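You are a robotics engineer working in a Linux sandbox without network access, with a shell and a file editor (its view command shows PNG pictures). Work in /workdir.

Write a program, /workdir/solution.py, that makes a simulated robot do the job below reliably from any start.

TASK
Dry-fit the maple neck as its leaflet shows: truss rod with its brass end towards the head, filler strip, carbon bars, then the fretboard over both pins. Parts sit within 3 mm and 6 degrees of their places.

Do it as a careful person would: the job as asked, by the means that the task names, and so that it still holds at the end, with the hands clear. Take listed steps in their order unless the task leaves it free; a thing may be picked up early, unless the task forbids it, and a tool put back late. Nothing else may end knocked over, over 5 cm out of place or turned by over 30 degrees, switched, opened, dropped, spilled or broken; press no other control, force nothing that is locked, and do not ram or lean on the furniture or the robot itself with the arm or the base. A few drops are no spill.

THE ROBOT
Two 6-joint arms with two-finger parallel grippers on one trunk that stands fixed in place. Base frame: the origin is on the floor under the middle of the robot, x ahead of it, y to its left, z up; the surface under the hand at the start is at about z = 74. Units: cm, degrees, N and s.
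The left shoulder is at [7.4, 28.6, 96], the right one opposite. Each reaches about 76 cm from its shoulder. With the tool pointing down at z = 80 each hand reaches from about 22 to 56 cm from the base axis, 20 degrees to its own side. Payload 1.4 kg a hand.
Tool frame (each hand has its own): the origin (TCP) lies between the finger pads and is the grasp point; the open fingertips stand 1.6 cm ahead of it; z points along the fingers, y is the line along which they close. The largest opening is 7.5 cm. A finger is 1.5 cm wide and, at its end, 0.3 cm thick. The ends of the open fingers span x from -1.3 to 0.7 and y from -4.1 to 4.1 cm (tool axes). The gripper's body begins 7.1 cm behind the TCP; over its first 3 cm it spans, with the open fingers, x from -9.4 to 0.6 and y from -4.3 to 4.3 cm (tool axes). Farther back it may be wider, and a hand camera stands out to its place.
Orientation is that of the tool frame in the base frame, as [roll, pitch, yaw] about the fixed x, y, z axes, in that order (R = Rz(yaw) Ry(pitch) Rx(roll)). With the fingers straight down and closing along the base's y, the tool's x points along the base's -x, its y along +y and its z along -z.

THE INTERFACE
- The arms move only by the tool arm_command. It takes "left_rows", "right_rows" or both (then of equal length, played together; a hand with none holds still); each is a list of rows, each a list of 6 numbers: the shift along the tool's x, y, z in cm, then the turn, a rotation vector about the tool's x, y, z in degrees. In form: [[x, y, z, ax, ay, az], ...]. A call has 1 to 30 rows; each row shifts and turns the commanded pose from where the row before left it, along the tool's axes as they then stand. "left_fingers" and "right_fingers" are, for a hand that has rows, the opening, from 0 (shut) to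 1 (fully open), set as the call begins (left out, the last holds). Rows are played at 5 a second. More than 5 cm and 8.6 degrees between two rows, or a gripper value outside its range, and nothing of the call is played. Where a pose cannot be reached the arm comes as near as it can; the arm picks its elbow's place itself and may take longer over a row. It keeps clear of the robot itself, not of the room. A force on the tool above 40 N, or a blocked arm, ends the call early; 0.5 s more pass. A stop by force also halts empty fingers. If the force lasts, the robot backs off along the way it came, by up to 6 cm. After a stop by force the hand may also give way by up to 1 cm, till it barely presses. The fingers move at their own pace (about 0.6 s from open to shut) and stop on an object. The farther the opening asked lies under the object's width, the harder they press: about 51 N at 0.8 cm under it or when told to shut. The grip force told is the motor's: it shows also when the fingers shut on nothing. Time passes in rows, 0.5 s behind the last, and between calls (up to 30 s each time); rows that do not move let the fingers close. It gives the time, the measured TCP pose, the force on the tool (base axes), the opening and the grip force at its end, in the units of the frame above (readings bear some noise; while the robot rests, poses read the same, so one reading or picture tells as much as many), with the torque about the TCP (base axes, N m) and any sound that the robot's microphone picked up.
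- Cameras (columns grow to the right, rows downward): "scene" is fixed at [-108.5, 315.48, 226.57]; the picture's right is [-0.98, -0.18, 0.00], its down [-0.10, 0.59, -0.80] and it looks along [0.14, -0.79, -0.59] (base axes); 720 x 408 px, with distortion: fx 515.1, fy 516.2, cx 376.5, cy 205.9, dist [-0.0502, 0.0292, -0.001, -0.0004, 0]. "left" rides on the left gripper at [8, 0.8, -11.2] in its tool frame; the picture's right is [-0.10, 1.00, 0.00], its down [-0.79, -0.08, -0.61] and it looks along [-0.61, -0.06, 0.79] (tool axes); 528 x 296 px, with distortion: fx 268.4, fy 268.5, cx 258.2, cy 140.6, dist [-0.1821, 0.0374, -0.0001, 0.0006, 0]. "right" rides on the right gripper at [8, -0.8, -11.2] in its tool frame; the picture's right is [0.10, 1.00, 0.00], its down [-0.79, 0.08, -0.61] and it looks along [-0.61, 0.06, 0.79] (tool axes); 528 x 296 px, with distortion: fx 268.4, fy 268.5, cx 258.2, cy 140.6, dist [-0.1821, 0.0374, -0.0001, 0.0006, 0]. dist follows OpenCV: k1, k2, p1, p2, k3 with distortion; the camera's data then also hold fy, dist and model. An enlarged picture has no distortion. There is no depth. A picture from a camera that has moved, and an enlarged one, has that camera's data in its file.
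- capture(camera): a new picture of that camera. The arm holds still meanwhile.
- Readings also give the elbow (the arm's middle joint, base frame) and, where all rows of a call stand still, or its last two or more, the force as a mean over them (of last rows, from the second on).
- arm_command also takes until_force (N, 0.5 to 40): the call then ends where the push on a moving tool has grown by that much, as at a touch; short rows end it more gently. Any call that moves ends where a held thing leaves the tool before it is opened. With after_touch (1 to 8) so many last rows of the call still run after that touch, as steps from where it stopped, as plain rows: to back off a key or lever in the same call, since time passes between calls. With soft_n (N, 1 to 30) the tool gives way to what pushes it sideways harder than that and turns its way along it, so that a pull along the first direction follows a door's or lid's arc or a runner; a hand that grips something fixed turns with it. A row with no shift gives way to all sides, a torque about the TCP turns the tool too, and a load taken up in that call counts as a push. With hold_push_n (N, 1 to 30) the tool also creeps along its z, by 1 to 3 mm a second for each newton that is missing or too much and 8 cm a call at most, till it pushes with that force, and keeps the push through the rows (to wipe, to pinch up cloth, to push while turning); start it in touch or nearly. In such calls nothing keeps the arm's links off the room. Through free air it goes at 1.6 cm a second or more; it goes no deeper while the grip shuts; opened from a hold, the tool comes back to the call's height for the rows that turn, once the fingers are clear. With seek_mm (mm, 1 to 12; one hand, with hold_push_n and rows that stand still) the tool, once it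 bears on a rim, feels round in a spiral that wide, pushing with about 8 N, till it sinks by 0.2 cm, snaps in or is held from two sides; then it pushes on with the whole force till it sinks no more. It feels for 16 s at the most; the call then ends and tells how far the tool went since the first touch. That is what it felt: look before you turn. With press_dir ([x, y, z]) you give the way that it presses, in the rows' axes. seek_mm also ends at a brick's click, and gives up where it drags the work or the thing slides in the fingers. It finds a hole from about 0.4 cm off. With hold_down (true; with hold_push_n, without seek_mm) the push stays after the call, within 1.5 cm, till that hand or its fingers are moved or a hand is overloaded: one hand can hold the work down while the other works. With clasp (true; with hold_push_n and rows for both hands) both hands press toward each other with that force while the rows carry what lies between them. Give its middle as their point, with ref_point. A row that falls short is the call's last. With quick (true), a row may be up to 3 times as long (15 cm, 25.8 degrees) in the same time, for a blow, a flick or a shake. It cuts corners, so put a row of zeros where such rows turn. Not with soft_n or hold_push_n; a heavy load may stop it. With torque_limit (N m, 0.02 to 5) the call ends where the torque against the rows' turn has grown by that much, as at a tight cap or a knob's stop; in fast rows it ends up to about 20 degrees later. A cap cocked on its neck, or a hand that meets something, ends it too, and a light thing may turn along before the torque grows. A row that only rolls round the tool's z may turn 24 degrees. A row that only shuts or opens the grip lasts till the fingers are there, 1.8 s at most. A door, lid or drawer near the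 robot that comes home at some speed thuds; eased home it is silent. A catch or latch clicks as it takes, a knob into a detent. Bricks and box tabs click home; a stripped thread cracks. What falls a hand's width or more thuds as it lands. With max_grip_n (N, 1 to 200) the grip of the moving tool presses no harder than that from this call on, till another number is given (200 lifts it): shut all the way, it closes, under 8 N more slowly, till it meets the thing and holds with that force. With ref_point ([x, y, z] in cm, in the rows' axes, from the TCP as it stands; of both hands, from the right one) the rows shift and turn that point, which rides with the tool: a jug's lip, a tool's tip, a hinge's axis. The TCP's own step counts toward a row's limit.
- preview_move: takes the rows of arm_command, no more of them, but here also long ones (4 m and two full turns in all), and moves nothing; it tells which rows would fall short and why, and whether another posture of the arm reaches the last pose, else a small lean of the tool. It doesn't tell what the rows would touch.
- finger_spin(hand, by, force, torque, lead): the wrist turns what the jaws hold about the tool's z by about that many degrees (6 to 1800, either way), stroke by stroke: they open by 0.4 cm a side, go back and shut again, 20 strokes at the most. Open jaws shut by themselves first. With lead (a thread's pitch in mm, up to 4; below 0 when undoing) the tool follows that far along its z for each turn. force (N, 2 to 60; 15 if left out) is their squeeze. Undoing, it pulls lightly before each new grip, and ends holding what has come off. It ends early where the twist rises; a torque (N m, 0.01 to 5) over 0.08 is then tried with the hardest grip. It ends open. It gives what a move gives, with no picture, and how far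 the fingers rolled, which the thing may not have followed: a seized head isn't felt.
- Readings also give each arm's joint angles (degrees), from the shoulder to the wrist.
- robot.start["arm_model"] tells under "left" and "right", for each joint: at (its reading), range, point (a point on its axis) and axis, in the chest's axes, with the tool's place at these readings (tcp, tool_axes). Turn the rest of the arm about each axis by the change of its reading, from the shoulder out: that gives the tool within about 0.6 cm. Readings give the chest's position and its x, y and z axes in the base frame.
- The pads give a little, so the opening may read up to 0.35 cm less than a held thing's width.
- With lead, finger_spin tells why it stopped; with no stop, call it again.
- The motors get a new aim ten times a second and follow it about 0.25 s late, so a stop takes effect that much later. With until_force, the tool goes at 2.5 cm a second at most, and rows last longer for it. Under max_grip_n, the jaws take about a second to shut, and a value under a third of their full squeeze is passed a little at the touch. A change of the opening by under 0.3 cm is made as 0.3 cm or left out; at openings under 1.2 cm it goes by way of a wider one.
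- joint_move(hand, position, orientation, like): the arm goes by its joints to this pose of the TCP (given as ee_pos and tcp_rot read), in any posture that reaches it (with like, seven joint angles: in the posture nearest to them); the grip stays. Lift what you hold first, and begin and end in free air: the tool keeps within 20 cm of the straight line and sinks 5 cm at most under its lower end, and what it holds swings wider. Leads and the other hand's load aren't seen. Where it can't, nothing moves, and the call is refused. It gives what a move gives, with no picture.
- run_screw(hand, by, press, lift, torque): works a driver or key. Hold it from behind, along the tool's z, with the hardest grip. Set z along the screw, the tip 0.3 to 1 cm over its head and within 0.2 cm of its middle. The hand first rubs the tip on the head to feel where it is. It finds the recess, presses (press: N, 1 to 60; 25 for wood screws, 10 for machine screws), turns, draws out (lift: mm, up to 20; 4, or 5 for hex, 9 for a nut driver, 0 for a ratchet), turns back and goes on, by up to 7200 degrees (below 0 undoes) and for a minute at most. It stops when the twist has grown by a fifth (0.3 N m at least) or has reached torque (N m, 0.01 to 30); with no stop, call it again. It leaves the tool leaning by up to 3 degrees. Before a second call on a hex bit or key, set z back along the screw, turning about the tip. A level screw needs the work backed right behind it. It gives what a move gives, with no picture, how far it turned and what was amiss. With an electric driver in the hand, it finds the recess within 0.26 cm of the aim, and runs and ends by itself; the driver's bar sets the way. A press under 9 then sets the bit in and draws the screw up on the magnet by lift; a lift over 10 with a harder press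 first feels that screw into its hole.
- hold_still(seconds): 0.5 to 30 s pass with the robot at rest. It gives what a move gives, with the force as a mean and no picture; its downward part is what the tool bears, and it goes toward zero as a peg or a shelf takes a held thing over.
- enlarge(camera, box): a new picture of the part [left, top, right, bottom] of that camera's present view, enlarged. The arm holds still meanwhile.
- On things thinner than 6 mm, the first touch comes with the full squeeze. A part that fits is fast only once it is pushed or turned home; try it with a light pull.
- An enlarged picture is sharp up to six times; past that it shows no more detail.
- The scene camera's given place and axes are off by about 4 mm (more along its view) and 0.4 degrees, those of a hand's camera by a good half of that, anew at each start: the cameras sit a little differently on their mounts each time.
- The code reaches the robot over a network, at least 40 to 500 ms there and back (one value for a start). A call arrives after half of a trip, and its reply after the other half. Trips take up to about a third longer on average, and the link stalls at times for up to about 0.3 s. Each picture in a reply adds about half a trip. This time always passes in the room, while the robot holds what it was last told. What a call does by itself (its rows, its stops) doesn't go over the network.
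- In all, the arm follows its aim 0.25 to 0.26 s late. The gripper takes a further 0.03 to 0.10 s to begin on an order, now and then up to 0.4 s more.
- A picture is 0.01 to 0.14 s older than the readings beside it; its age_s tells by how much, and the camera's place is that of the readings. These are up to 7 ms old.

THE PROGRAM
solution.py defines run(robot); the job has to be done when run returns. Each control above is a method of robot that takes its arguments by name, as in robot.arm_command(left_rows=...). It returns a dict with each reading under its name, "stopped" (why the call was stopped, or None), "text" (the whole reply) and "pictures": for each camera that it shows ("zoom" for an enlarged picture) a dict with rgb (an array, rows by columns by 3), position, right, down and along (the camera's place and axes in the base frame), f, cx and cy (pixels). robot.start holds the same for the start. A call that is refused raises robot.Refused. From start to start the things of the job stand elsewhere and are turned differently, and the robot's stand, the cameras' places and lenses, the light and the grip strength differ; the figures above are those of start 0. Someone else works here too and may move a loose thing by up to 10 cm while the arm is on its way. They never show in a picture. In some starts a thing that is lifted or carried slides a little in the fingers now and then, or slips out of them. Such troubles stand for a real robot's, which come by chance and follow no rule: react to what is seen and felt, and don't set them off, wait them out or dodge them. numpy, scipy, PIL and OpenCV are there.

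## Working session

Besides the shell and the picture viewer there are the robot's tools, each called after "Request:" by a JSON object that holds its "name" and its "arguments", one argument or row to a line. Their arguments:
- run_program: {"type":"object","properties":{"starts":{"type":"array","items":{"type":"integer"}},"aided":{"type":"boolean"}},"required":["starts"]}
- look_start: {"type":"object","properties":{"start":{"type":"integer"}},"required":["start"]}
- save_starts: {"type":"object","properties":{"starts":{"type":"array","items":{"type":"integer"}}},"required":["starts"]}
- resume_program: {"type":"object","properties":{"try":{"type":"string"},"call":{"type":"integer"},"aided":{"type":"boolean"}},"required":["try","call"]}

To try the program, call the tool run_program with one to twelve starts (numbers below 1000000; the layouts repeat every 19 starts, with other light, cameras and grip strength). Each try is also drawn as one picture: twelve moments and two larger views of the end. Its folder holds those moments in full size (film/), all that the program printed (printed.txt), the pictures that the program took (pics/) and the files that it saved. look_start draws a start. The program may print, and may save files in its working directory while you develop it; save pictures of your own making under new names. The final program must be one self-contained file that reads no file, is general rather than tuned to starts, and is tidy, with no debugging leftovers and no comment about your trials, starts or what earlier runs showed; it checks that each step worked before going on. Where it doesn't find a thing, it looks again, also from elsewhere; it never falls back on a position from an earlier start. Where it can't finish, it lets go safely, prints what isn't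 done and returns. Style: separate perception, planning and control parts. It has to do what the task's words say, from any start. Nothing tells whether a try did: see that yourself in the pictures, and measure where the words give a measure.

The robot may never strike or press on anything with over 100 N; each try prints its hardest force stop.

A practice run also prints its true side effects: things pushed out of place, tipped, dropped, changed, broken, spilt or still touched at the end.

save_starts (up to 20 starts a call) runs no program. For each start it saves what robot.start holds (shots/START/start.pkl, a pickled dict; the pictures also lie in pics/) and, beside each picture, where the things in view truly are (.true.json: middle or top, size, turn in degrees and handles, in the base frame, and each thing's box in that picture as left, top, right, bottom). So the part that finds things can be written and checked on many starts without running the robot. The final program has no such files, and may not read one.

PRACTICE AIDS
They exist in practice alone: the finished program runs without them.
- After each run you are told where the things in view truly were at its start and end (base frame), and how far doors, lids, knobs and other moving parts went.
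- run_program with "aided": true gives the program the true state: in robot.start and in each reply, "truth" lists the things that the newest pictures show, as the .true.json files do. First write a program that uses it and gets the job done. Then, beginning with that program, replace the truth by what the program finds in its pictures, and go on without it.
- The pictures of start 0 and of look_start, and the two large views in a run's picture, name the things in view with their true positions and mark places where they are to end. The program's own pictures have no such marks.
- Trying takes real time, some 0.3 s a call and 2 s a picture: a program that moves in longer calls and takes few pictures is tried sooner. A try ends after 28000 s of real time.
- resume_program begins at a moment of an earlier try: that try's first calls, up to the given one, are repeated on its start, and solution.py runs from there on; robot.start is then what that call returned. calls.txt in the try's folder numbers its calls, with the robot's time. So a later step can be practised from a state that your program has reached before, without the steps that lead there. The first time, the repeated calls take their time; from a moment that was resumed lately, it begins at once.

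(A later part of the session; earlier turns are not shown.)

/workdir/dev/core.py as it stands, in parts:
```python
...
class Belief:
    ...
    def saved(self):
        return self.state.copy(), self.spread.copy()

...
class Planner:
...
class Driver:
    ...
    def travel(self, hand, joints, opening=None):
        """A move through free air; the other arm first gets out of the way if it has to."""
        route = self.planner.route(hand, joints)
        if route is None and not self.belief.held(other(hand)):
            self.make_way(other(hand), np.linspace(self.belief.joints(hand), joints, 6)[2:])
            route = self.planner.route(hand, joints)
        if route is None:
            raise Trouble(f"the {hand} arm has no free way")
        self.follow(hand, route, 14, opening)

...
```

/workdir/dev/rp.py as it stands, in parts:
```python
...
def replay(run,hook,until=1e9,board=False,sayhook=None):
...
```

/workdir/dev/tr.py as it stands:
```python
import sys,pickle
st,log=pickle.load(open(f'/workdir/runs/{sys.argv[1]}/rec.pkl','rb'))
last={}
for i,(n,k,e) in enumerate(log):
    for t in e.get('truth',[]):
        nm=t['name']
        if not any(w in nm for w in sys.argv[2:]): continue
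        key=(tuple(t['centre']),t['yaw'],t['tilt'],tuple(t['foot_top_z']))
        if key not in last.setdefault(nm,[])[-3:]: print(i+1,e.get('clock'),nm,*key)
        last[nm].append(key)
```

```bash
cd /workdir; cat > dev/o8.py <<'E'
from rp import *
class Stop(SystemExit): pass
def hook(F,r,a):
    if a[0]=='TROUBLE' and ('reach' in str(a[1]) or 'free way' in str(a[1])): raise Stop
import core
cg=Planner.choose_grip
last={}
def spy(s,part,pose):
    last['pose']=pose; last['saved']=s.belief.saved(); out=cg(s,part,pose); last['out']=out; return out
Planner.choose_grip=spy
F=replay(sys.argv[1],hook)
pickle.dump((F.belief,last),open('/tmp/state_%s.pkl'%sys.argv[1],'wb'))
print(last['pose'],last['out'])
E
cd dev; (python3 o8.py 047_start218 > /tmp/o218.txt 2>&1 &) ; python3 o8.py 047_start214 2>&1 | tail; sleep 5; cat /tmp/o218.txt | tail; python3 o8.py 047_start212 2>&1 | tail
```

```text
047_start214 end 
[[ -0.08   1.     0.    63.29]
 [ -1.    -0.08  -0.   -15.26]
 [ -0.    -0.     1.    75.77]
 [  0.     0.     0.     1.  ]] (inf, None, None)
047_start218 end 
[[ 0.08  1.    0.   63.44]
 [-1.    0.08 -0.    1.24]
 [-0.   -0.    1.   75.8 ]
 [ 0.    0.    0.    1.  ]] (np.float64(214927.29067429603), 'left', array([[ 0.94, -0.  ,  0.34, -1.52],
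       [-0.  , -1.  , -0.  ,  0.  ],
       [ 0.34,  0.  , -0.94,  1.15],
       [ 0.  ,  0.  ,  0.  ,  1.  ]]))
047_start212 end 
[[-0.05  1.    0.   58.28]
 [-1.   -0.05 -0.   -7.61]
 [-0.   -0.    1.   75.79]
 [ 0.    0.    0.    1.  ]] (inf, None, None)
```

```bash
cd /workdir; grep -E "^\[" runs/047_start217/log.txt | sed -n 8,62p | cut -c1-150; python3 dev/tr.py 047_start212 rod | head -12
```

```text
[ 34.2] gap 0.53
[ 37.2] see [3, 2, 3]
[ 37.2] truss rod in hand 0.53 [-0.01  0.05 -0.25] [-0.1   0.06 -0.07]
[ 44.2] see [3, 2, 3]
[ 48.1] hover sW [ 0.74 -0.21 -0.02  0.73 -0.29  0.62  0.72 -0.37  1.25]
[ 51.4] hover sW [ 0.71 -0.13 -0.02  0.7  -0.21  0.53  0.69 -0.29  1.08]
[ 54.7] hover sW [ 0.53 -0.33 -0.03  0.52 -0.37  0.51  0.51 -0.41  1.04]
[ 57.9] hover sW [0.41 0.09 0.67 0.41 0.05 1.05 0.41 0.01 1.43]
[ 63.9] enter sW [ 0.48 -0.53 -0.05  0.48 -0.46  0.43  0.47 -0.39  0.91]
[ 63.9] retry rod
[ 66.6] withdraw sW [ 0.44 -1.06  2.47  0.44 -0.79  2.86  0.43 -0.53  3.25]
[ 69.9] hover sW [ 0.53 -0.13  0.48  0.53 -0.17  0.94  0.52 -0.22  1.41]
[ 72.0] enter/settle sW [ 0.47 -0.34  0.2   0.47 -0.19  0.81  0.46 -0.05  1.43]
[ 74.4] enter/settle sW [0.52 0.19 0.39 0.51 0.15 0.86 0.51 0.11 1.33]
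[ 76.5] enter/settle sW [ 0.52 -0.05  0.16  0.52 -0.16  0.71  0.51 -0.26  1.25]
[ 78.5] enter/settle sW [ 0.53 -0.24  0.23  0.52 -0.14  0.71  0.52 -0.04  1.19]
[ 85.7] enter sW [ 0.43 -0.38 -0.07  0.42 -0.18  0.33  0.42  0.02  0.72]
[ 85.7] retry rod
[ 88.5] withdraw sW [ 0.53 -1.1   1.92  0.52 -0.74  2.35  0.52 -0.39  2.78]
[ 91.5] hover sW [ 0.43 -0.07  1.22  0.42  0.02  1.53  0.42  0.11  1.84]
[ 94.7] hover sW [ 0.53 -0.18  0.26  0.53 -0.23  0.69  0.52 -0.28  1.12]
[ 96.8] enter/settle sW [ 0.49 -0.29  0.16  0.48 -0.15  0.54  0.48 -0.    0.93]
[ 98.8] enter/settle sW [ 0.75  0.33  0.34  0.75  0.14  0.58  0.75 -0.05  0.82]
[100.9] enter/settle sW [0.64 0.05 0.36 0.64 0.12 0.58 0.63 0.19 0.8 ]
[108.4] enter sW [ 0.37 -0.51 -0.09  0.37 -0.24  0.25  0.36  0.02  0.59]
[108.4] retry rod
[111.0] withdraw sW [ 0.37 -0.97  2.09  0.37 -0.53  2.41  0.36 -0.1   2.73]
[111.0] TROUBLE the truss rod did not go into its channel
[116.8] see [3, 2, 3]
[120.3] hover sW [ 0.4  -0.14  0.83  0.4  -0.13  1.19  0.4  -0.12  1.55]
[122.6] enter/settle sW [ 0.47  0.03  0.15  0.47 -0.07  0.75  0.46 -0.17  1.36]
[128.6] enter ss [ 0.56 -0.14 -0.88  0.53 -0.07  0.12  0.51  0.01  1.11]
[130.9] butt sW [-0.17 -0.15 -0.34 -0.18 -0.06  0.42 -0.19  0.03  1.16]
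[133.1] sink sW [-0.13 -0.02 -0.72 -0.16  0.04  0.32 -0.18  0.11  1.35]
[135.6] sink sW [-0.14 -0.   -0.68 -0.15  0.02 -0.36 -0.15  0.05 -0.04]
[137.7] sink sW [-0.15  0.04 -0.27 -0.15  0.02 -0.33 -0.15 -0.01 -0.39]
[145.9]    colour r [-0.27  0.91]
[147.9]    colour l [-0.06  0.22]
[147.9] far wall rod 0.21 -1.47
[147.9] rims [np.float64(1.0), np.float64(1.0)]
[154.3]    colour r [-0.05  0.16]
[154.3] far wall rod 0.14 -1.0
[154.3] rims [np.float64(1.0), np.float64(1.0)]
[154.3] rod r there True proud [] []
[161.5] candidates [(24.1, array([ 35. , -12.3,  75.8]))]
[161.5] ends [{3}, {3}]
[161.5] filler strip right [ 35.1  -12.35  75.79] grip [ 0.78 -0.    1.43] [ 0. 25.  0.]
[170.9] see [3, 2, 3]
[174.6] grasp miss [-0.38  0.23  1.75]
[177.1] grasp miss [-0.1  -0.08  0.16]
[179.6] grasp miss [ 0.02 -0.02  0.16]
[182.0] grasp miss [-0.07 -0.16  0.07]
[184.0] gap 0.48
[187.0] see [3, 2, 3]
[187.0] filler strip in hand 0.48 [-0.06  0.01 -0.14] [-0.13  0.02  0.15]
1 2.0 truss rod (34.9, -8.9, 75.7) -95.0 0 (75.2, 76.1)
30 35.7 truss rod (34.6, -9.2, 81.2) -96.0 1 (80.5, 82.0)
31 None truss rod (34.7, -9.2, 81.2) -96.0 1 (80.5, 82.0)
34 None truss rod (34.7, -9.2, 81.3) -96.0 1 (80.5, 82.0)
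35 38.8 truss rod (48.2, -6.8, 77.9) -90.0 0 (77.4, 78.3)
77 81.0 truss rod (48.0, -6.8, 77.9) -90.0 2 (77.4, 78.4)
79 83.7 truss rod (47.7, -7.0, 82.9) -90.0 2 (82.2, 83.7)
84 85.3 truss rod (48.8, -6.8, 82.0) -90.0 3 (81.1, 82.9)
89 89.5 truss rod (48.7, -7.0, 78.4) -91.0 3 (77.3, 79.5)
92 92.1 truss rod (49.0, -6.8, 78.5) -90.0 2 (77.6, 79.4)
94 None truss rod (48.9, -6.8, 78.5) -90.0 2 (77.6, 79.4)
95 97.6 truss rod (48.9, -6.8, 78.3) -90.0 3 (76.8, 79.8)
```

```bash
cd /workdir; cat dev/sol_drop.py dev/sol_board.py; grep -l "left the tool" runs/0*/log.txt | tr '\n' ' '; echo; grep -h "left the tool" runs/0*/log.txt | grep -o "row [0-9]*" | sort | uniq -c
```

```text
import sys; sys.path.insert(0,'/workdir/dev')
from harness import *
names={'rod':'truss rod','filler':'mahogany filler strip','bar':'carbon bar','board':'slotted fretboard'}
def job(robot):
    F=Fitter(robot); F.scout.find_neck(); rng=np.random.default_rng(int(abs(robot.start['left_ee_pos'][0])*1000)); B=F.belief
    def truth(part,p):
        T=[t for t in robot.last.get('truth',[]) if t['name']==names[part.kind]]
        if not T: return None
        t=min(T,key=lambda t:np.hypot(*(np.array(t['centre'][:2])-p[:2]+[.5,0]))); return t['centre'],t['yaw'],t['tilt']
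    fr=F.scout.find_roll
    def find_roll(part):
        fr(part); P=B.pose(part); c=apply(P,-part.height/2*Z_AXIS); F.driver.capture('right')
        tell('  est',c.round(1),round(np.degrees(roll_of(P))),'true',truth(part,c))
    F.scout.find_roll=find_roll
    real=F.driver.lift_part
    def drop(part,height):
        h=part.holder; P=B.pose(part); s=rng.choice([-1,1]); d=rng.uniform(.2,.4)
        for s in (s,-s):
            G=[frame(s*d*P[:3,1]+.2*Z_AXIS)@P@turned_about(np.array([0,-s*part.width/2,-.95]),rotation(s*rad(a)*X_AXIS))@inverse(B.local(part)) for a in (0,20,42)]
            q=F.planner.posture(h,np.array(G))
            if not np.isnan(q).any(): break
        F.driver.follow(h,list(q),3); F.driver.fingers(h,1.8); F.driver.follow(h,[F.planner.posture(h,G[-1]@frame(-2*Z_AXIS))],3); F.driver.lift(h,4); F.driver.fingers(h,0); F.driver.capture(h)
        tell(part.kind,'dropped',s,truth(part,P[:3,3])); F.driver.lift_part=real; raise Trouble('dropped')
    for part in [F.parts[0],F.parts[2]]:
        F.driver.lift_part=drop
        for k in range(5):
            try: F.fetch(part)
            except Trouble as e: tell('T',e); F.recover(part); continue
            h=part.holder; F.driver.capture(h); tell('HELD',B.arms[h].gap,truth(part,B.pose(part)[:3,3]))
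            F.driver.lift(h,-4.5); B.hand_over(part,None); F.driver.fingers(h,2); F.driver.lift(h,6); break
        B.forget(part); F.stand_back()
def run(robot): main(robot,job)
import sys; sys.path.insert(0,'/workdir/dev')
from harness import *
def job(robot):
    F=Fitter(robot); F.parts=F.parts[4:]; F.ATTEMPTS=3; F.run()
def run(robot): main(robot,job)
if __name__=='__main__': main(Replay(sys.argv[1]+'/rec.pkl'),job,'/workdir/v/dbg')
runs/014_start2/log.txt runs/015_start3/log.txt runs/023_start37/log.txt runs/023_start41/log.txt runs/026_start37/log.txt runs/028_start37/log.txt runs/028_start38/log.txt runs/028_start39/log.txt runs/028_start41/log.txt runs/029_start7/log.txt runs/032_start44/log.txt runs/033_start104/log.txt runs/033_start112/log.txt runs/033_start93/log.txt runs/047_start212/log.txt runs/047_start214/log.txt 
      5 row 10
      1 row 12
      1 row 13
      1 row 15
      1 row 3
      1 row 5
      3 row 7
      3 row 8
      3 row 9
```

```bash
cd /workdir; ls dev; wc -l dev/c*.py; cat dev/c6_plan.py
```

```text
__pycache__
ba0.pkl
ba0.py
ba1.pkl
ba1.py
board0.pkl
build.py
c1_geom.py
c2_models.py
c3_vision.py
c4_belief.py
c5_find.py
c6_plan.py
c7_control.py
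c8_survey.py
c9_job.py
cc.py
collect.py
core.py
core_old.py
dbg.py
ed.py
ends.py
err0.py
ev.py
fin.py
final.py
final_v1.txt
fit0.py
gp.py
harness.py
init.pkl
jc.py
kin.py
lay.py
lib.py
ml.py
neckpics.pkl
o1.py
o2.py
o3.py
o4.py
o5.py
o6.py
o7.py
o8.py
old_job.txt
pc.py
raw.py
rp.py
seq.py
sh.py
sol_board.py
sol_drop.py
sol_giveup.py
sol_nudge.py
sol_probe.py
sol_stub.py
t1.py
t2.py
t3.py
t4.py
t5.py
t6.py
t7.py
tr.py
tx.py
vis.py
   199 dev/c1_geom.py
   158 dev/c2_models.py
   172 dev/c3_vision.py
   269 dev/c4_belief.py
   153 dev/c5_find.py
   273 dev/c6_plan.py
   169 dev/c7_control.py
   247 dev/c8_survey.py
   568 dev/c9_job.py
    16 dev/cc.py
    19 dev/collect.py
  2208 dev/core.py
  1272 dev/core_old.py
  5723 total


# ======================================================================================
# Planning: postures, routes, viewpoints and grips
# ======================================================================================

OPENING = 2.2   # the fingers come down on a part this much wider than it is
HOOK_GAP = 0.6  # shut fingers that are to pull on an edge come down this far behind it


def other(hand):
    return HANDS[hand == "left"]


def grid(*ranges):
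    return [values.ravel() for values in np.meshgrid(*ranges, indexing="ij")]


class Planner:
    def __init__(self, belief, neck):
        self.belief, self.neck = belief, neck
        self.guard_gap = 2.7  # the robot stops an arm whose spheres come about this near the other's

    # ---- postures

    def posture(self, hand, tool):
        """The posture at which the tool truly has this pose; NaN where it is out of reach."""
        chain = self.belief.arms[hand].chain
        joints = true = chain.inverse(tool)
        for _ in range(2):
            joints = joints + true - self.belief.true_joints(hand, joints)
        usable = (chain.room(joints).min(axis=-1) > 0) & (true[..., 2] > chain.low[2] - rad(5))
        return np.where(usable[..., None], joints, np.nan)

    def strain(self, hand, joints):
        """A cost that rises near the joints' limits and near the trunk; infinite for postures that cannot be used."""
        chain = self.belief.arms[hand].chain
        gap = np.nan_to_num(self.trunk_gap(chain.balls(joints)), nan=-1)
        cost = np.exp(-chain.room(joints) / rad([8, 8, 7, 5, 8, 5])) @ [1, 1, 6, 1, 1, 1] + np.exp(-gap)
        return np.where(gap > -1.8, cost, np.inf)  # the spheres are generous

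    def parked(self, hand):
        return self.posture(hand, frame((28, 28 if hand == "left" else -28, 97), pointing_down(0)))

    def out_of_the_way(self, hand, others):
        """Postures high up at the arm's own side, the best first, that leave room for the other arm at any of its."""
        x, y, z, facing, lean = grid((18, 23, 28), (22, 28, 34, 40), (97, 103), rad([-30, 0, 30]), rad([0, 25]))
        joints = self.posture(hand, pose_of(pointing_down(facing, lean), np.c_[x, y if hand == "left" else -y, z]))
        joints = joints[np.isfinite(self.strain(hand, joints))]
        joints = joints[self.room_gap(self.balls(hand, joints)) > 0]
        cost = self.strain(hand, joints) + 3 * np.exp(-self.arm_gap(hand, joints, others) / 2)
        return joints[np.argsort(cost + np.abs(joints - self.parked(hand)).max(axis=1))]

    def small_step(self, hand, points, shift, tolerance, wrist_only=False):
        """Joint turns that shift a held part's end (x, y, z) and its middle (y, z), given in the neck's axes.

        Each turn errs by a share of itself. The shoulder and the elbow also stick and jump, most when they turn back,
        so they take part only where the other joints alone would do worse. The part's roll is left nearly free.
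        """
        arm = self.belief.arms[hand]
        twists, axes = arm.chain.twists(self.belief.true_joints(hand)), self.belief.pose(self.neck)[:3, :3].T
        at_end, at_middle = (axes @ (twists[:3] - skew(point) @ twists[3:]) for point in points)
        rates = np.r_[at_end, at_middle[1:], axes[:1] @ twists[3:]] / np.r_[tolerance, rad(2.5)][:, None]
        wanted, effect = np.r_[np.divide(shift, tolerance), np.zeros(7)], np.linalg.norm(rates, axis=0)
        options = []
        for sticky in ([(0, 0)] if wrist_only else itertools.product((0, 1), repeat=2)):
            system = np.r_[rates * np.r_[1, sticky, 1, 1, 1], np.diag(0.08 * effect)]
            turns = np.linalg.lstsq(system, wanted, rcond=None)[0]
            jumps = (effect * rad(np.where(turns * arm.side < 0, 0.3, 0.15)))[1:3] * sticky
            options.append((np.sum((system @ turns - wanted) ** 2) + jumps @ jumps, turns))
        return min(options, key=lambda option: option[0])[1]

    # ---- room

    def balls(self, hand, joints=None):
        """Spheres round the arm and what it holds."""
        chain, true = self.belief.arms[hand].chain, self.belief.true_joints(hand, joints)
        balls = [chain.balls(true)]
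        for body in self.belief.held(hand):
            centres = apply(chain.forward(true) @ self.belief.local(body), body.axis())
            balls.append(np.concatenate([centres, np.full_like(centres[..., :1], 1 + body.width / 2)], axis=-1))
        return np.concatenate(balls, axis=-2)

    def arm_gap(self, hand, joints, others):
        """The spare room between this arm at each posture and the other arm at any of its.

        It has to be there both truly and by the readings, which the robot's own guard goes by.
        """
        read, others_read = self.belief.arms[hand].chain.balls(joints), self.belief.arms[other(hand)].chain.balls(others)
        read[..., :9, 3] += 1.4  # the arms' links count as thicker there
        others_read[..., :9, 3] += 1.4
        return np.minimum(clearance(self.balls(hand, joints), self.balls(other(hand), others)) - 0.7,
                          clearance(read, others_read) - self.guard_gap)

    @staticmethod
    def trunk_gap(balls):
        return np.min([solid.distance(balls[..., 8:, :3]) - balls[..., 8:, 3] for solid in TRUNK], axis=(0, -1))

    def outward(self):
        """The sign of the neck's y on the side away from the robot."""
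        return -np.sign(inverse(self.belief.pose(self.neck))[1, 3])

    def room_gap(self, balls):
        """How far the spheres stay above the things, and short of the leaflet and of the room beyond the head."""
        if self.neck.anchor is None:
            return (balls[..., 2] - balls[..., 3]).min(axis=-1) - TABLE_Z - 10
        x, y, z = np.moveaxis(apply(inverse(self.belief.pose(self.neck)), balls[..., 6:, :3]), -1, 0)
        return (np.minimum(np.minimum(z - 3.5, 14 - self.outward() * y), 39 - x) - balls[..., 6:, 3]).min(axis=-1)

    def hand_gap(self, tools, opening):
        """How far the fingers and the camera stay from the neck and its jig at these tool poses."""
        outline = [np.linspace(*solid.corners.reshape(2, 4, 3), 3).reshape(-1, 3) + side * opening / 2 * Y_AXIS
                   for side in FINGERS for solid in FINGERS[side]]
        points = apply(inverse(self.belief.pose(self.neck)) @ tools, np.concatenate([*outline, HAND_CAMERA.corners]))
        return np.min([solid.distance(points).min(axis=-1, initial=np.inf) for solid in self.neck.shape.solids], axis=0)

    def route(self, hand, goal):
        """Postures that lead to the goal clear of the other arm, the trunk and the room; None if there are none."""
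        here, chain = self.belief.joints(hand), self.belief.arms[hand].chain
        tools = chain.forward(self.belief.true_joints(hand, np.array([here, goal])))
        ups = list(self.posture(hand, frame((-4, 0, 6)) @ tools))
        ways = [[], ups[:1], ups[1:], ups]
        if self.belief.held(hand):  # a long part turns round high up, in the open
            places = apply(self.belief.pose(self.neck), [(x, self.outward() * y, 16) for y in (-8, -4, -12) for x in (0, -8, 8)])
            ways += [list(self.posture(hand, pose_of(tools[:, :3, :3], place))) for place in places]
        else:
            ways += [[self.parked(hand)], [ups[0], self.parked(hand), ups[1]]]
        for way in ways:
            way = np.array([here, *way, goal])
            if np.isnan(way).any():
                continue
            joints = np.linspace(way[:-1], way[1:], 14, axis=1).reshape(-1, 6)
            balls, arm_gaps = self.balls(hand, joints), self.arm_gap(hand, joints, self.belief.joints(other(hand)))
            gaps = np.array([self.trunk_gap(balls), self.trunk_gap(chain.balls(joints)), self.room_gap(balls)])
            if (arm_gaps.min() > min(0, arm_gaps[0] - 0.3)
                    and (gaps.min(axis=1) > np.minimum(0, np.minimum(gaps[:, 0], gaps[:, -1]) - 0.7)).all()):
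                return list(way[1:])
        return None

    # ---- viewpoints

    def viewpoints(self, hand, targets, bearings, others, distance, elevation):
        """Postures, the best first, whose camera sees the first two targets, and if possible the others.

        They stay in sight at any of the other arm's postures.
        """
        far, high, around, aside, tilt = grid(distance * np.array([1, 1.15, 1.35, 1.6, 1.9]), rad(np.arange(25, 76, 10)),
                                              rad(np.arange(0, 360, 15)), rad([-24, -12, 0, 12, 24]), rad([14, 19, 24]))
        off = np.abs((around[:, None] - bearings + np.pi) % (2 * np.pi) - np.pi).min(axis=1)
        cost = 2 * (far / distance - 1) + np.abs(high - rad(elevation)) / rad(30) + (off / rad(50)) ** 2 + np.abs(aside)
        eyes = targets[0] + far[:, None] * np.c_[np.cos(high) * np.cos(around), np.cos(high) * np.sin(around), np.sin(high)]
        turns = pointing_down(around + np.pi + aside, np.arctan(np.cos(aside) / np.tan(high)) - tilt)
        mount, lens = self.belief.mount(hand), self.belief.arms[hand].lens
        tools = pose_of(turns, eyes - turns @ mount[:3, 3])
        pixels = lens.project(apply(inverse(tools @ mount), targets))
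        past_fingers = pixels[..., 1] < lens.project(apply(inverse(mount), (TIP_X[1], 0, TIP_Z)))[1]
        unseen = ~(lens.contains(pixels, 14) & past_fingers).T
        joints = self.posture(hand, tools)
        cost += self.strain(hand, joints) + np.abs(np.nan_to_num(joints) - self.belief.joints(hand)).max(axis=1) / 8
        cost[unseen[:2].any(axis=0)] = np.inf
        best = np.argsort(cost)[:min(np.isfinite(cost).sum(), 1500)]
        avoid = self.balls(other(hand), others)[..., :21, :]
        sights = [np.linspace(eyes[best], target, 10, axis=1)[:, :-1] for target in targets]
        blocked = np.array([clearance(np.dstack([sight, 0 * sight[..., :1]]), avoid) < -1 for sight in sights])
        blocked |= unseen[:, best] | [BEAM.blocks(target, eyes[best], 1) for target in targets]
        gap = self.arm_gap(hand, joints[best], others)
        cost = cost[best] + 0.5 * blocked.sum(axis=0) + np.exp(1 - gap)
        good = (self.room_gap(self.balls(hand, joints[best])) > 0) & (gap > 1) & ~blocked[0]
        return joints[best[good]][np.argsort(cost[good])]

    # ---- grips

    @staticmethod
    def grips(part, x, facing, lean, roll, depth):
        """Tool poses in the part's frame, at which the higher fingertip reaches this deep below the part's top."""
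        turns = pointing_down(facing, lean, roll)
        tip = turns @ [np.mean(TIP_X), 0, TIP_Z]
        corner = np.abs(turns[:, 2, 0]) * np.ptp(TIP_X) / 2
        tip_z = corner - depth - part.width / 2 * np.abs(np.tan(roll))
        pad = tip - turns[:, :, 2] * ((tip_z + part.depth / 2) / turns[:, 2, 2])[:, None]
        return pose_of(turns, np.c_[x - pad[:, 0], -pad[:, 1], tip_z - tip[:, 2]])

    @staticmethod
    def righting(part, pose):
        """How a strip that leans far over is to turn about its lowest edge, in its own frame, as the pads close on it."""
        roll = roll_of(pose)
        edge = np.array([0, -np.sign(roll) * part.width / 2, -part.height])
        return turned_about(edge, rotation((np.clip(roll, -rad(25), rad(25)) - roll) * X_AXIS))

    def choose_grip(self, part, pose):
        """The cost, hand and grip that take the part at this pose with most ease, and can set it on its seat if any can.

        The board may lie beyond the reach of a square grip, so askew ones count too, at a price. They go as deep as
        the table allows, and serve only to bring it nearer.
        """
        wide = part.kind == "board"
        shifts, yaws, rolls = ((np.arange(-6, 7, 2), np.arange(-9, 10, 3), np.arange(-10, 11, 2.5)) if wide
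                               else (np.arange(-4, 5, 2), [0], [-6, 0, 6]))
        facing, lean, shift, yaw, roll = grid((0, np.pi), rad(np.arange(-25, 46, 5)), shifts, rad(yaws), rad(rolls))
        askew = wide & ((roll != 0) | (yaw != 0))  # a strip just rolls along with the pads
        room = pose[2, 3] - TABLE_Z - 0.15 - (part.width + 0.7) * np.abs(np.tan(roll))
        depth = np.where(askew, np.minimum(room, 0.9), part.depth)
        grips = self.grips(part, part.balance + shift, facing + yaw, lean, roll, depth)
        price = (lean / rad(35)) ** 2 + np.abs(shift) / (1.5 if wide else 5) + np.where(askew, np.where(room > 0.5, 2, np.inf), 0)
        price += np.abs(yaw) / rad(2.5) + np.abs(roll) / rad(4) + (roll / rad(7)) ** 4 / 3
        seat, best = self.belief.pose(self.neck) @ frame((*part.seat[:2], 1)), (np.inf, None, None)
        for hand in HANDS:
            # An arm that reaches along the neck has the least fine control over a part's place along it.
            along = unit((seat[:3, 3] - self.belief.arms[hand].chain.points[0]) * [1, 1, 0]) @ seat[:3, 0]
            joints = self.posture(hand, pose @ grips)
            cost = price + along ** 4 + self.strain(hand, joints) + np.fmax(rad(40) - joints[:, 2], 0) / rad(2.5)
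            chosen = np.argsort(cost)[:min(np.isfinite(cost).sum(), 600)]
            chosen = chosen[self.hand_gap(pose @ grips[chosen], part.width + OPENING) > 0.3][:150]
            if len(chosen):
                joints = self.posture(hand, np.array([raised(seat, -1), raised(seat, 4), raised(pose, 3)]) @ grips[chosen, None])
                cost = cost[chosen] + np.minimum(self.strain(hand, joints), (10, 10, 3)).sum(axis=1) / 2
                cost += 3 * np.exp(np.fmin(rad(35) - joints[:, 0, 2], 0) / rad(12))  # fine steps need a bent elbow
                best = min(best, (cost.min(), hand, grips[chosen[cost.argmin()]]), key=lambda item: item[0])
        return best

    def choose_swing(self, board):
        """Where to pull on the board's far edge, and its pose afterwards, if that makes it easier to take.

        Pulled on one side, it swings about its rest's support on the other, till its end is close to the jig.
        """
        pose = self.belief.pose(board)
        cost, swing = self.choose_grip(board, pose)[0] - 0.5, (None, None)
        if cost < 2.5:
            return swing
        far = -np.sign(inverse(pose)[1, 3])
        for side in (-1, 1):
            swung = pose @ turned_about(-side * SUPPORT_X * X_AXIS, rotation(np.outer(rad(np.arange(1, 17)), -0.5 * side * far * Z_AXIS)))
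            ends = apply(inverse(self.belief.pose(self.neck)) @ swung, [(20 * side, -far * (2.63 - 0.28 * side), 0)])[:, 0]
            for new_pose in swung[np.abs(ends[:, 1]) > JIG_HALF_WIDTH + 0.1][-1:]:
                new_cost = self.choose_grip(board, new_pose)[0]
                if new_cost < cost:
                    cost, swing = new_cost, ((9 * side, far * (2.63 - 0.13 * side)), new_pose)
        return swing

    def choose_hook(self, board, point):
        """The hand, and the pose in the board's frame, at which the shut fingers stand just behind this point of its edge."""
        facing, yaw, lean, roll = grid((0, np.pi), rad(np.arange(-30, 31, 10)), rad(np.arange(-30, 31, 6)), rad(np.arange(-40, 41, 4)))
        turns, far = pointing_down(facing + yaw, lean, roll), np.sign(point[1])
        ends = np.array([FINGERS[side][0].corners.reshape(2, 4, 3) for side in FINGERS])
        outline = np.linspace(ends[:, 0], ends[:, 1], 12).reshape(-1, 3) @ np.swapaxes(turns, 1, 2)
        height = -0.9 - outline[..., 2].min(axis=1)
        inner = np.where(outline[..., 2] + height[:, None] < 0, far * outline[..., 1], np.inf).min(axis=1)
        hooks = pose_of(turns, np.c_[point[0] - TIP_Z * turns[:, 0, 2], point[1] + far * (HOOK_GAP - inner), height])
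        bulk = np.r_[FINGERS[1][-1].corners, FINGERS[-1][-1].corners, GRIPPER_BODY.corners, HAND_CAMERA.corners]
        price = (lean / rad(30)) ** 2 + (roll / rad(22)) ** 2 + (yaw / rad(30)) ** 2
        price[apply(hooks, bulk)[..., 2].min(axis=1) < 1] = np.inf
        costs = np.array([price + self.strain(hand, self.posture(hand, self.belief.pose(board) @ hooks)) for hand in HANDS])
        hand, index = np.unravel_index(costs.argmin(), costs.shape)
        return (HANDS[hand], hooks[index]) if np.isfinite(costs.min()) else (None, None)

    def choose_touch(self, place, asides):
        """The hand, and its pose in the neck's frame, that bring the fingertips to this place, or so far to one side of it.

        They close across the neck. The hand that belongs to that end of the neck is preferred.
        """
        neck, (x, y, z) = self.belief.pose(self.neck), place
        facing, lean, aside = grid((0, np.pi), rad(np.arange(-20, 46, 5)), asides)
        touches = pose_of(np.eye(3), np.outer(y + aside, Y_AXIS)) @ self.grips(self.neck, x, facing, lean, 0 * lean, -z)
        costs = np.array([(lean / rad(35)) ** 2 + self.strain(hand, self.posture(hand, neck @ touches))
                          - np.sign(x) * self.belief.arms[hand].chain.points[0] @ neck[:3, 0] / 30 for hand in HANDS])
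        hand, index = np.unravel_index(costs.argmin(), costs.shape)
        return (HANDS[hand], touches[index]) if np.isfinite(costs.min()) else (None, None)

    def over(self, hand, tool, height):
        """A posture about this far over a tool pose, drawn in toward the shoulder if the arm would be too straight."""
        inward, shifts = unit((self.belief.arms[hand].chain.points[0] - tool[:3, 3]) * [1, 1, 0]), np.arange(0, 3, 0.1)
        joints = self.posture(hand, pose_of(np.eye(3), height * Z_AXIS + shifts[:, None] * inward) @ tool)
        return joints[np.argmax(joints[:, 2] > np.where(shifts < 0.2 * height - 0.3, rad(42), 0))]
```

```bash
cd /workdir; cat dev/c8_survey.py
```

```text
# ======================================================================================
# Looking round: where the neck and the parts are
# ======================================================================================

class Scout:
    def __init__(self, belief, planner, driver, neck):
        self.belief, self.planner, self.driver, self.neck = belief, planner, driver, neck
        self.aligned = set()  # the hands whose cameras have been measured against the neck

    # ---- single pictures

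    def look(self, hand, bodies=(), at=None):
        """Takes a picture, enlarged round the points at if given, and fits the neck and these bodies in it."""
        picture = self.driver.capture(hand) if at is None else self.driver.enlarge(hand, at)
        if picture is None:
            return [None] * len(bodies)
        if hand not in self.aligned:
            self.align(self.neck_guesses(hand))
        elif self.belief.observe(hand, self.neck, 0.75) == ABSENT:
            self.belief.shake(hand, 0.5, 3)
            self.belief.observe(hand, self.neck, 0.75)
        return [None if body.fitted else self.belief.observe(hand, body, 0.6) for body in bodies]

    def magnify(self, hand, body, end):
        """What an enlarged picture shows of one end of the body."""
        if self.driver.enlarge(hand, apply(self.belief.pose(body), body.end_patch(end, 8))) is None:
            return None
        return self.belief.observe(hand, body, 0.7)

    def overlook(self, hands, targets, turn=0.0):
        """Brings one of these hands high over the targets, on the robot's side, and takes a picture. Gives that hand."""
        bearing = heading(self.belief.pose(self.neck)) - self.planner.outward() * np.pi / 2 + turn
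        for hand in hands:
            postures = self.planner.viewpoints(hand, targets, [bearing], self.belief.joints(other(hand)), 34, 65)
            if self.driver.travel_to_any(hand, postures):
                self.look(hand)
                return hand
        return None

    # ---- the neck

    def find_neck(self):
        """Finds the neck in pictures from high up, and with it the first measure of each arm's errors."""
        tips = {hand: [self.belief.match(hand, self.belief.arms[hand].tips)] for hand in HANDS}
        unmeasured = self.belief.saved()
        for lean, facing in ((22, 0), (22, 35), (22, -35), (8, 0), (35, 0)):
            for hand, side in (("left", 1), ("right", -1)):
                joints = self.planner.posture(hand, frame((31, 15 * side, 101), pointing_down(rad(facing), rad(lean))))
                self.driver.travel_to_any(hand, [joints])
                self.driver.enlarge(hand, apply(self.belief.tool(hand), self.belief.arms[hand].tips.shape.points))
                tips[hand].append(self.belief.match(hand, self.belief.arms[hand].tips))
                self.driver.capture(hand)
                tips[hand].append(self.belief.match(hand, self.belief.arms[hand].tips))
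            self.align([guess for hand in HANDS for guess in self.neck_guesses(hand)])
            if self.aligned and self.confirms_neck():
                break
            self.belief.restore(unmeasured)
            self.neck.anchor, self.aligned = None, set()
        else:
            raise Trouble("the neck was not found")
        for hand in HANDS:
            best = max(filter(None, tips[hand]), key=lambda samples: samples.weights.sum())
            self.belief.absorb(hand, self.belief.arms[hand].tips, best)

    def neck_guesses(self, hand):
        """Places all over the hand's last picture at which the neck's edges fit."""
        picture, camera, hidden = self.belief.arms[hand].picture, self.belief.camera(hand), self.belief.hider(hand)
        view, guesses = TopView(TABLE_Z + NECK_HEIGHT), []
        view.add(picture, camera, hidden)
        for pose in candidates(view, "neck"):
            for turned, along in itertools.product((pose, reversed_pose(pose)), np.arange(-12, 13, 3)):
                guess = turned @ frame(along * X_AXIS)
                sight = np.r_[0.06 * (inverse(guess) @ camera)[:3, 3], 0, 0, 0]  # its distance is in doubt too
                doubt = np.diag(np.r_[1.2, 0.15, 0.3, rad([3, 3, 1])] ** 2) + np.outer(sight, sight)
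                samples = fit_shape(picture, self.neck.shape, inverse(camera) @ guess, doubt, hidden)[1]
                if samples is not None and samples.quality > 0.86 and samples.end_quality > 0.6:
                    guesses.append((hand, guess, samples))
        return guesses

    def align(self, guesses):
        """Takes in the best guess of each hand that agrees with what is known of the neck."""
        for hand, guess, samples in sorted(guesses, key=lambda item: -item[2].evidence):
            if self.neck.anchor is None:
                self.belief.put(self.neck, guess, (5, 3, 0.03, 0.02, 0.02, 6))
            near = inverse(self.belief.pose(self.neck)) @ guess
            if hand not in self.aligned and near[0, 0] > 0.95 and np.hypot(*near[:2, 3]) < 10:
                self.belief.absorb(hand, self.neck, samples)
                self.aligned.add(hand)

    def confirms_neck(self):
        """Whether both hands' cameras find the neck, and both of its ends hold up in enlarged pictures."""
        def stretch(end):
            return apply(self.belief.pose(self.neck), [(end * x, 0, 0) for x in (17, 24, 5)])

        left_end = np.sign(self.belief.pose(self.neck)[1, 0])
        for hand, end in zip(HANDS, (left_end, -left_end)):
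            for turn in rad([0, 30, -30]):
                if hand not in self.aligned:
                    self.overlook([hand], stretch(end), turn)
        if len(self.aligned) < 2:
            return False
        for hands, end in zip((HANDS, HANDS[::-1]), (left_end, -left_end)):
            if not any(self.magnify(hand, self.neck, end) == WHOLE for hand in hands):
                hand = self.overlook(hands, stretch(end))
                if hand is None or self.magnify(hand, self.neck, end) != WHOLE:
                    return False
        return True

    # ---- the parts

    def find(self, part):
        """Looks for the part, from several places if need be: first where it got lost, or on its side of the neck."""
        usual = first = 11 if part.kind == "board" else -16
        if part.last_place is not None:
            first = np.clip(self.planner.outward() * apply(inverse(self.belief.pose(self.neck)), part.last_place)[1], -18, 11)
        for outward, turn in ((first, 0), (usual + 6, 25), (usual - 6, -25), (0, 0)):
            if self.identify(part, self.survey(outward, rad(turn))):
                return
        raise Trouble(f"the {part.name} was not found")

    def survey(self, outward, turn):
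        """Takes pictures from two places over the table, this far outward of the neck. Gives the hands that got there."""
        neck, y = self.belief.pose(self.neck), self.planner.outward() * outward
        stretches = [apply(neck, [(x, y, -1.5) for x in xs]) for xs in ((-8, -14, -22, 2), (14, 20, 27, 4))]
        views = {floor: TopView(TABLE_Z + floor + 0.6) for floor in (REST_HEIGHT, NECK_HEIGHT)}
        posted = []
        for hands, targets in zip((HANDS, HANDS[::-1]), sorted(stretches, key=lambda points: -points[0, 1])):
            hand = self.overlook(hands, targets, turn)
            posted.append(hand)
            for view in views.values() if hand else ():
                view.add(self.belief.arms[hand].picture, self.belief.camera(hand), self.belief.hider(hand))
        for hand in HANDS:
            if hand not in posted:
                self.look(hand)
        return views

    def places(self, part, views):
        """Poses at which the views may show the part. Only one that has been disturbed may lie on the neck or its jig."""
        neck = self.belief.pose(self.neck)
        for floor in (REST_HEIGHT, NECK_HEIGHT)[:1 + part.disturbed]:
            for pose in candidates(views[floor], part.kind, neck[:3, 0]):
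                x, y, _ = np.abs(apply(inverse(neck) @ pose, part.axis())).T
                share = np.mean((x < NECK_LENGTH / 2) & (y < JIG_HALF_WIDTH + 0.6))
                if (share > 0 if floor == NECK_HEIGHT else share < 0.3 or part.disturbed):
                    pose[2, 3] = TABLE_Z + floor + part.height
                    yield pose

    def identify(self, part, views):
        """Takes the best place in the views that enlarged pictures of the part's ends bear out, if any."""
        doubt, rated = resting_doubt(part, not part.disturbed), []
        for pose in self.places(part, views):
            self.belief.put(part, pose, doubt)
            matches = [(hand, self.belief.match(hand, part)) for hand in HANDS]
            matches = [(hand, samples) for hand, samples in matches if samples is not None and samples.quality > 0.6]
            if matches:
                score = sum(samples.evidence for _, samples in matches)
                score -= 0 if part.last_place is None else 3 * np.linalg.norm(pose[:2, 3] - part.last_place[:2])
                rated.append((score, pose, *max(matches, key=lambda match: match[1].evidence)))
        say('candidates', [(round(float(score), 1), pose[:3, 3].round(1)) for score, pose, *_ in rated])
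        before = self.belief.saved()
        for _, pose, best_hand, samples in sorted(rated, key=lambda item: -item[0])[:3]:
            self.belief.put(part, pose, doubt)
            if part.disturbed:
                self.find_roll(part)
            else:
                self.belief.absorb(best_hand, part, samples)
            ends = [{self.magnify(hand, part, end) for hand in HANDS} - {None, SIDES} for end in (-1, 1)]
            say('ends', ends)
            if any(ends) and all(WHOLE in verdicts for verdicts in ends if verdicts):
                return True
            self.belief.restore(before)
        part.anchor = None
        return False

    def find_roll(self, part):
        """Tries each way in which a fallen part may lie on new pictures, and keeps the one that fits them best."""
        belief, pose, before, fits = self.belief, self.belief.pose(part), self.belief.saved(), []
        shots = [(hand, self.driver.capture(hand)) for hand in HANDS]
        shots += [(hand, self.driver.enlarge(hand, apply(pose, part.end_patch(end, 8)))) for end in (-1, 1) for hand in HANDS]
        for resting, doubt, handicap in resting_poses(part, pose):
            belief.restore(before)
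            belief.put(part, resting, doubt)
            for hand in belief.recall(shots):
                belief.observe(hand, part, 0.6)
            matches = filter(None, [belief.match(hand, part) for hand in belief.recall(shots)])
            fits.append((sum(samples.evidence for samples in matches) - handicap, part.anchor, belief.saved()))
            say('  roll', round(np.degrees(roll_of(resting))), '->', round(np.degrees(roll_of(belief.pose(part)))), belief.pose(part)[:3, 3], round(fits[-1][0], 1))
        _, part.anchor, best = max(fits, key=lambda fit: fit[0])
        belief.restore(best)

    def shows_brass(self, hand, rod, end):
        """Whether the hand's last picture shows brass beyond the steel at this end of the rod; None if wood is in the way."""
        picture = self.belief.arms[hand].picture
        x, z = grid(SLEEVE_X + end * (NUT_X - SLEEVE_X + np.linspace(-0.6, 0.6, 5)), np.linspace(-0.8, -0.1, 8))
        points = np.c_[x, 0 * x, z] + np.array([-2.5, 0, 2.5])[:, None, None] * Y_AXIS
        pixels = picture.project(apply(inverse(self.belief.camera(hand)) @ self.belief.pose(rod), points))
        left, middle, right = np.percentile(np.log(picture.colours(pixels) + 10) @ YELLOWER, 70, axis=1)
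        table = np.percentile(np.log(picture.rgb[::4, ::4] + 10) @ YELLOWER, 30)
        say('brass', end, np.array([left, middle, right, table]))
        return True if middle > min(left, right) + 0.3 else False if middle < table + 0.25 else None

    # ---- strips in their channels, by the hand's last picture

    def neck_colours(self, hand, xs, ys, z):
        """The colours at a grid of points in the neck's axes, and for each x whether its points are in sight."""
        x, y = grid(xs, ys)
        points = apply(inverse(self.belief.camera(hand)) @ self.belief.pose(self.neck), np.c_[x, y, 0 * x + z])
        picture = self.belief.arms[hand].picture
        pixels = picture.project(points)
        seen = picture.contains(pixels, 2) & ~self.belief.hider(hand)(points)
        return picture.colours(pixels).reshape(len(xs), -1, 3), seen.reshape(len(xs), -1).all(axis=1)

    def channel_tint(self, hand, strip, aside=0.0):
        """The log colour in the strip's channel, this far beside its middle, as against the wood on both sides."""
        colours, seen = self.neck_colours(hand, np.arange(-17, 17.1, 0.5), strip.seat[1] + np.array([aside, -0.69, 0.69]), 0)
        return np.median([1, -0.5, -0.5] @ np.log(colours[seen] + 3), axis=0) if seen.sum() >= 5 else np.zeros(3)

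    def shows_in_channel(self, hand, strip):
        red, green, blue = self.channel_tint(hand, strip)
        say('   colour', hand[0], np.round([red - green, blue - red], 2))
        return red - green > 0.31 if strip.kind == "filler" else blue - red > 0.1

    def lies_flush(self, hand, strip):
        """A strip that stands out hides one rim of its channel. The rod lies so deep that the far wall shows over it."""
        _, y, z = (inverse(self.belief.pose(self.neck)) @ self.belief.camera(hand))[:3, 3]
        red, _, blue = self.channel_tint(hand, strip, -0.2 * np.sign(y))
        say('far wall', strip.kind, round(blue - red, 2), round(y / z, 2))
        if strip.kind == "rod" and abs(y) > 0.45 * z and blue - red > 0.8:
            return False
        samples = self.belief.match(hand, self.neck)
        if samples is None:
            return True
        aside = samples.shape.points[samples.index, 1] - strip.seat[1]
        rims = [samples.matched(samples.long & (np.abs(side * aside - 0.33) < 0.1)) for side in (-1, 1)]
        say('rims', rims)
        return not any(rim < 0.6 for rim in rims)

    def slide_in_channel(self, hand, filler, end):
        """How far the filler has slid toward the head, by where its red stops at this end; NaN if that does not show."""
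        slides = np.arange(-1.5, 2, 0.02)
        colours, seen = self.neck_colours(hand, filler.seat[0] + end * filler.length / 2 + slides, (-0.15, 0, 0.15), filler.seat[2])
        red = colours.mean(axis=1) @ REDDER
        falls = end * (red[:-6] - red[6:]) * seen[:-6] * seen[6:]
        say('slide', end, 'at %.2f fall %.1f of %.1f second %.1f' % (slides[3 + falls.argmax()], falls.max(), red.max(), falls[np.abs(np.arange(len(falls)) - falls.argmax()) > 10].max()), seen.mean())
        return slides[3 + falls.argmax()] if seen[np.abs(slides) < 0.7].all() and falls.max() > 3 else np.nan
```

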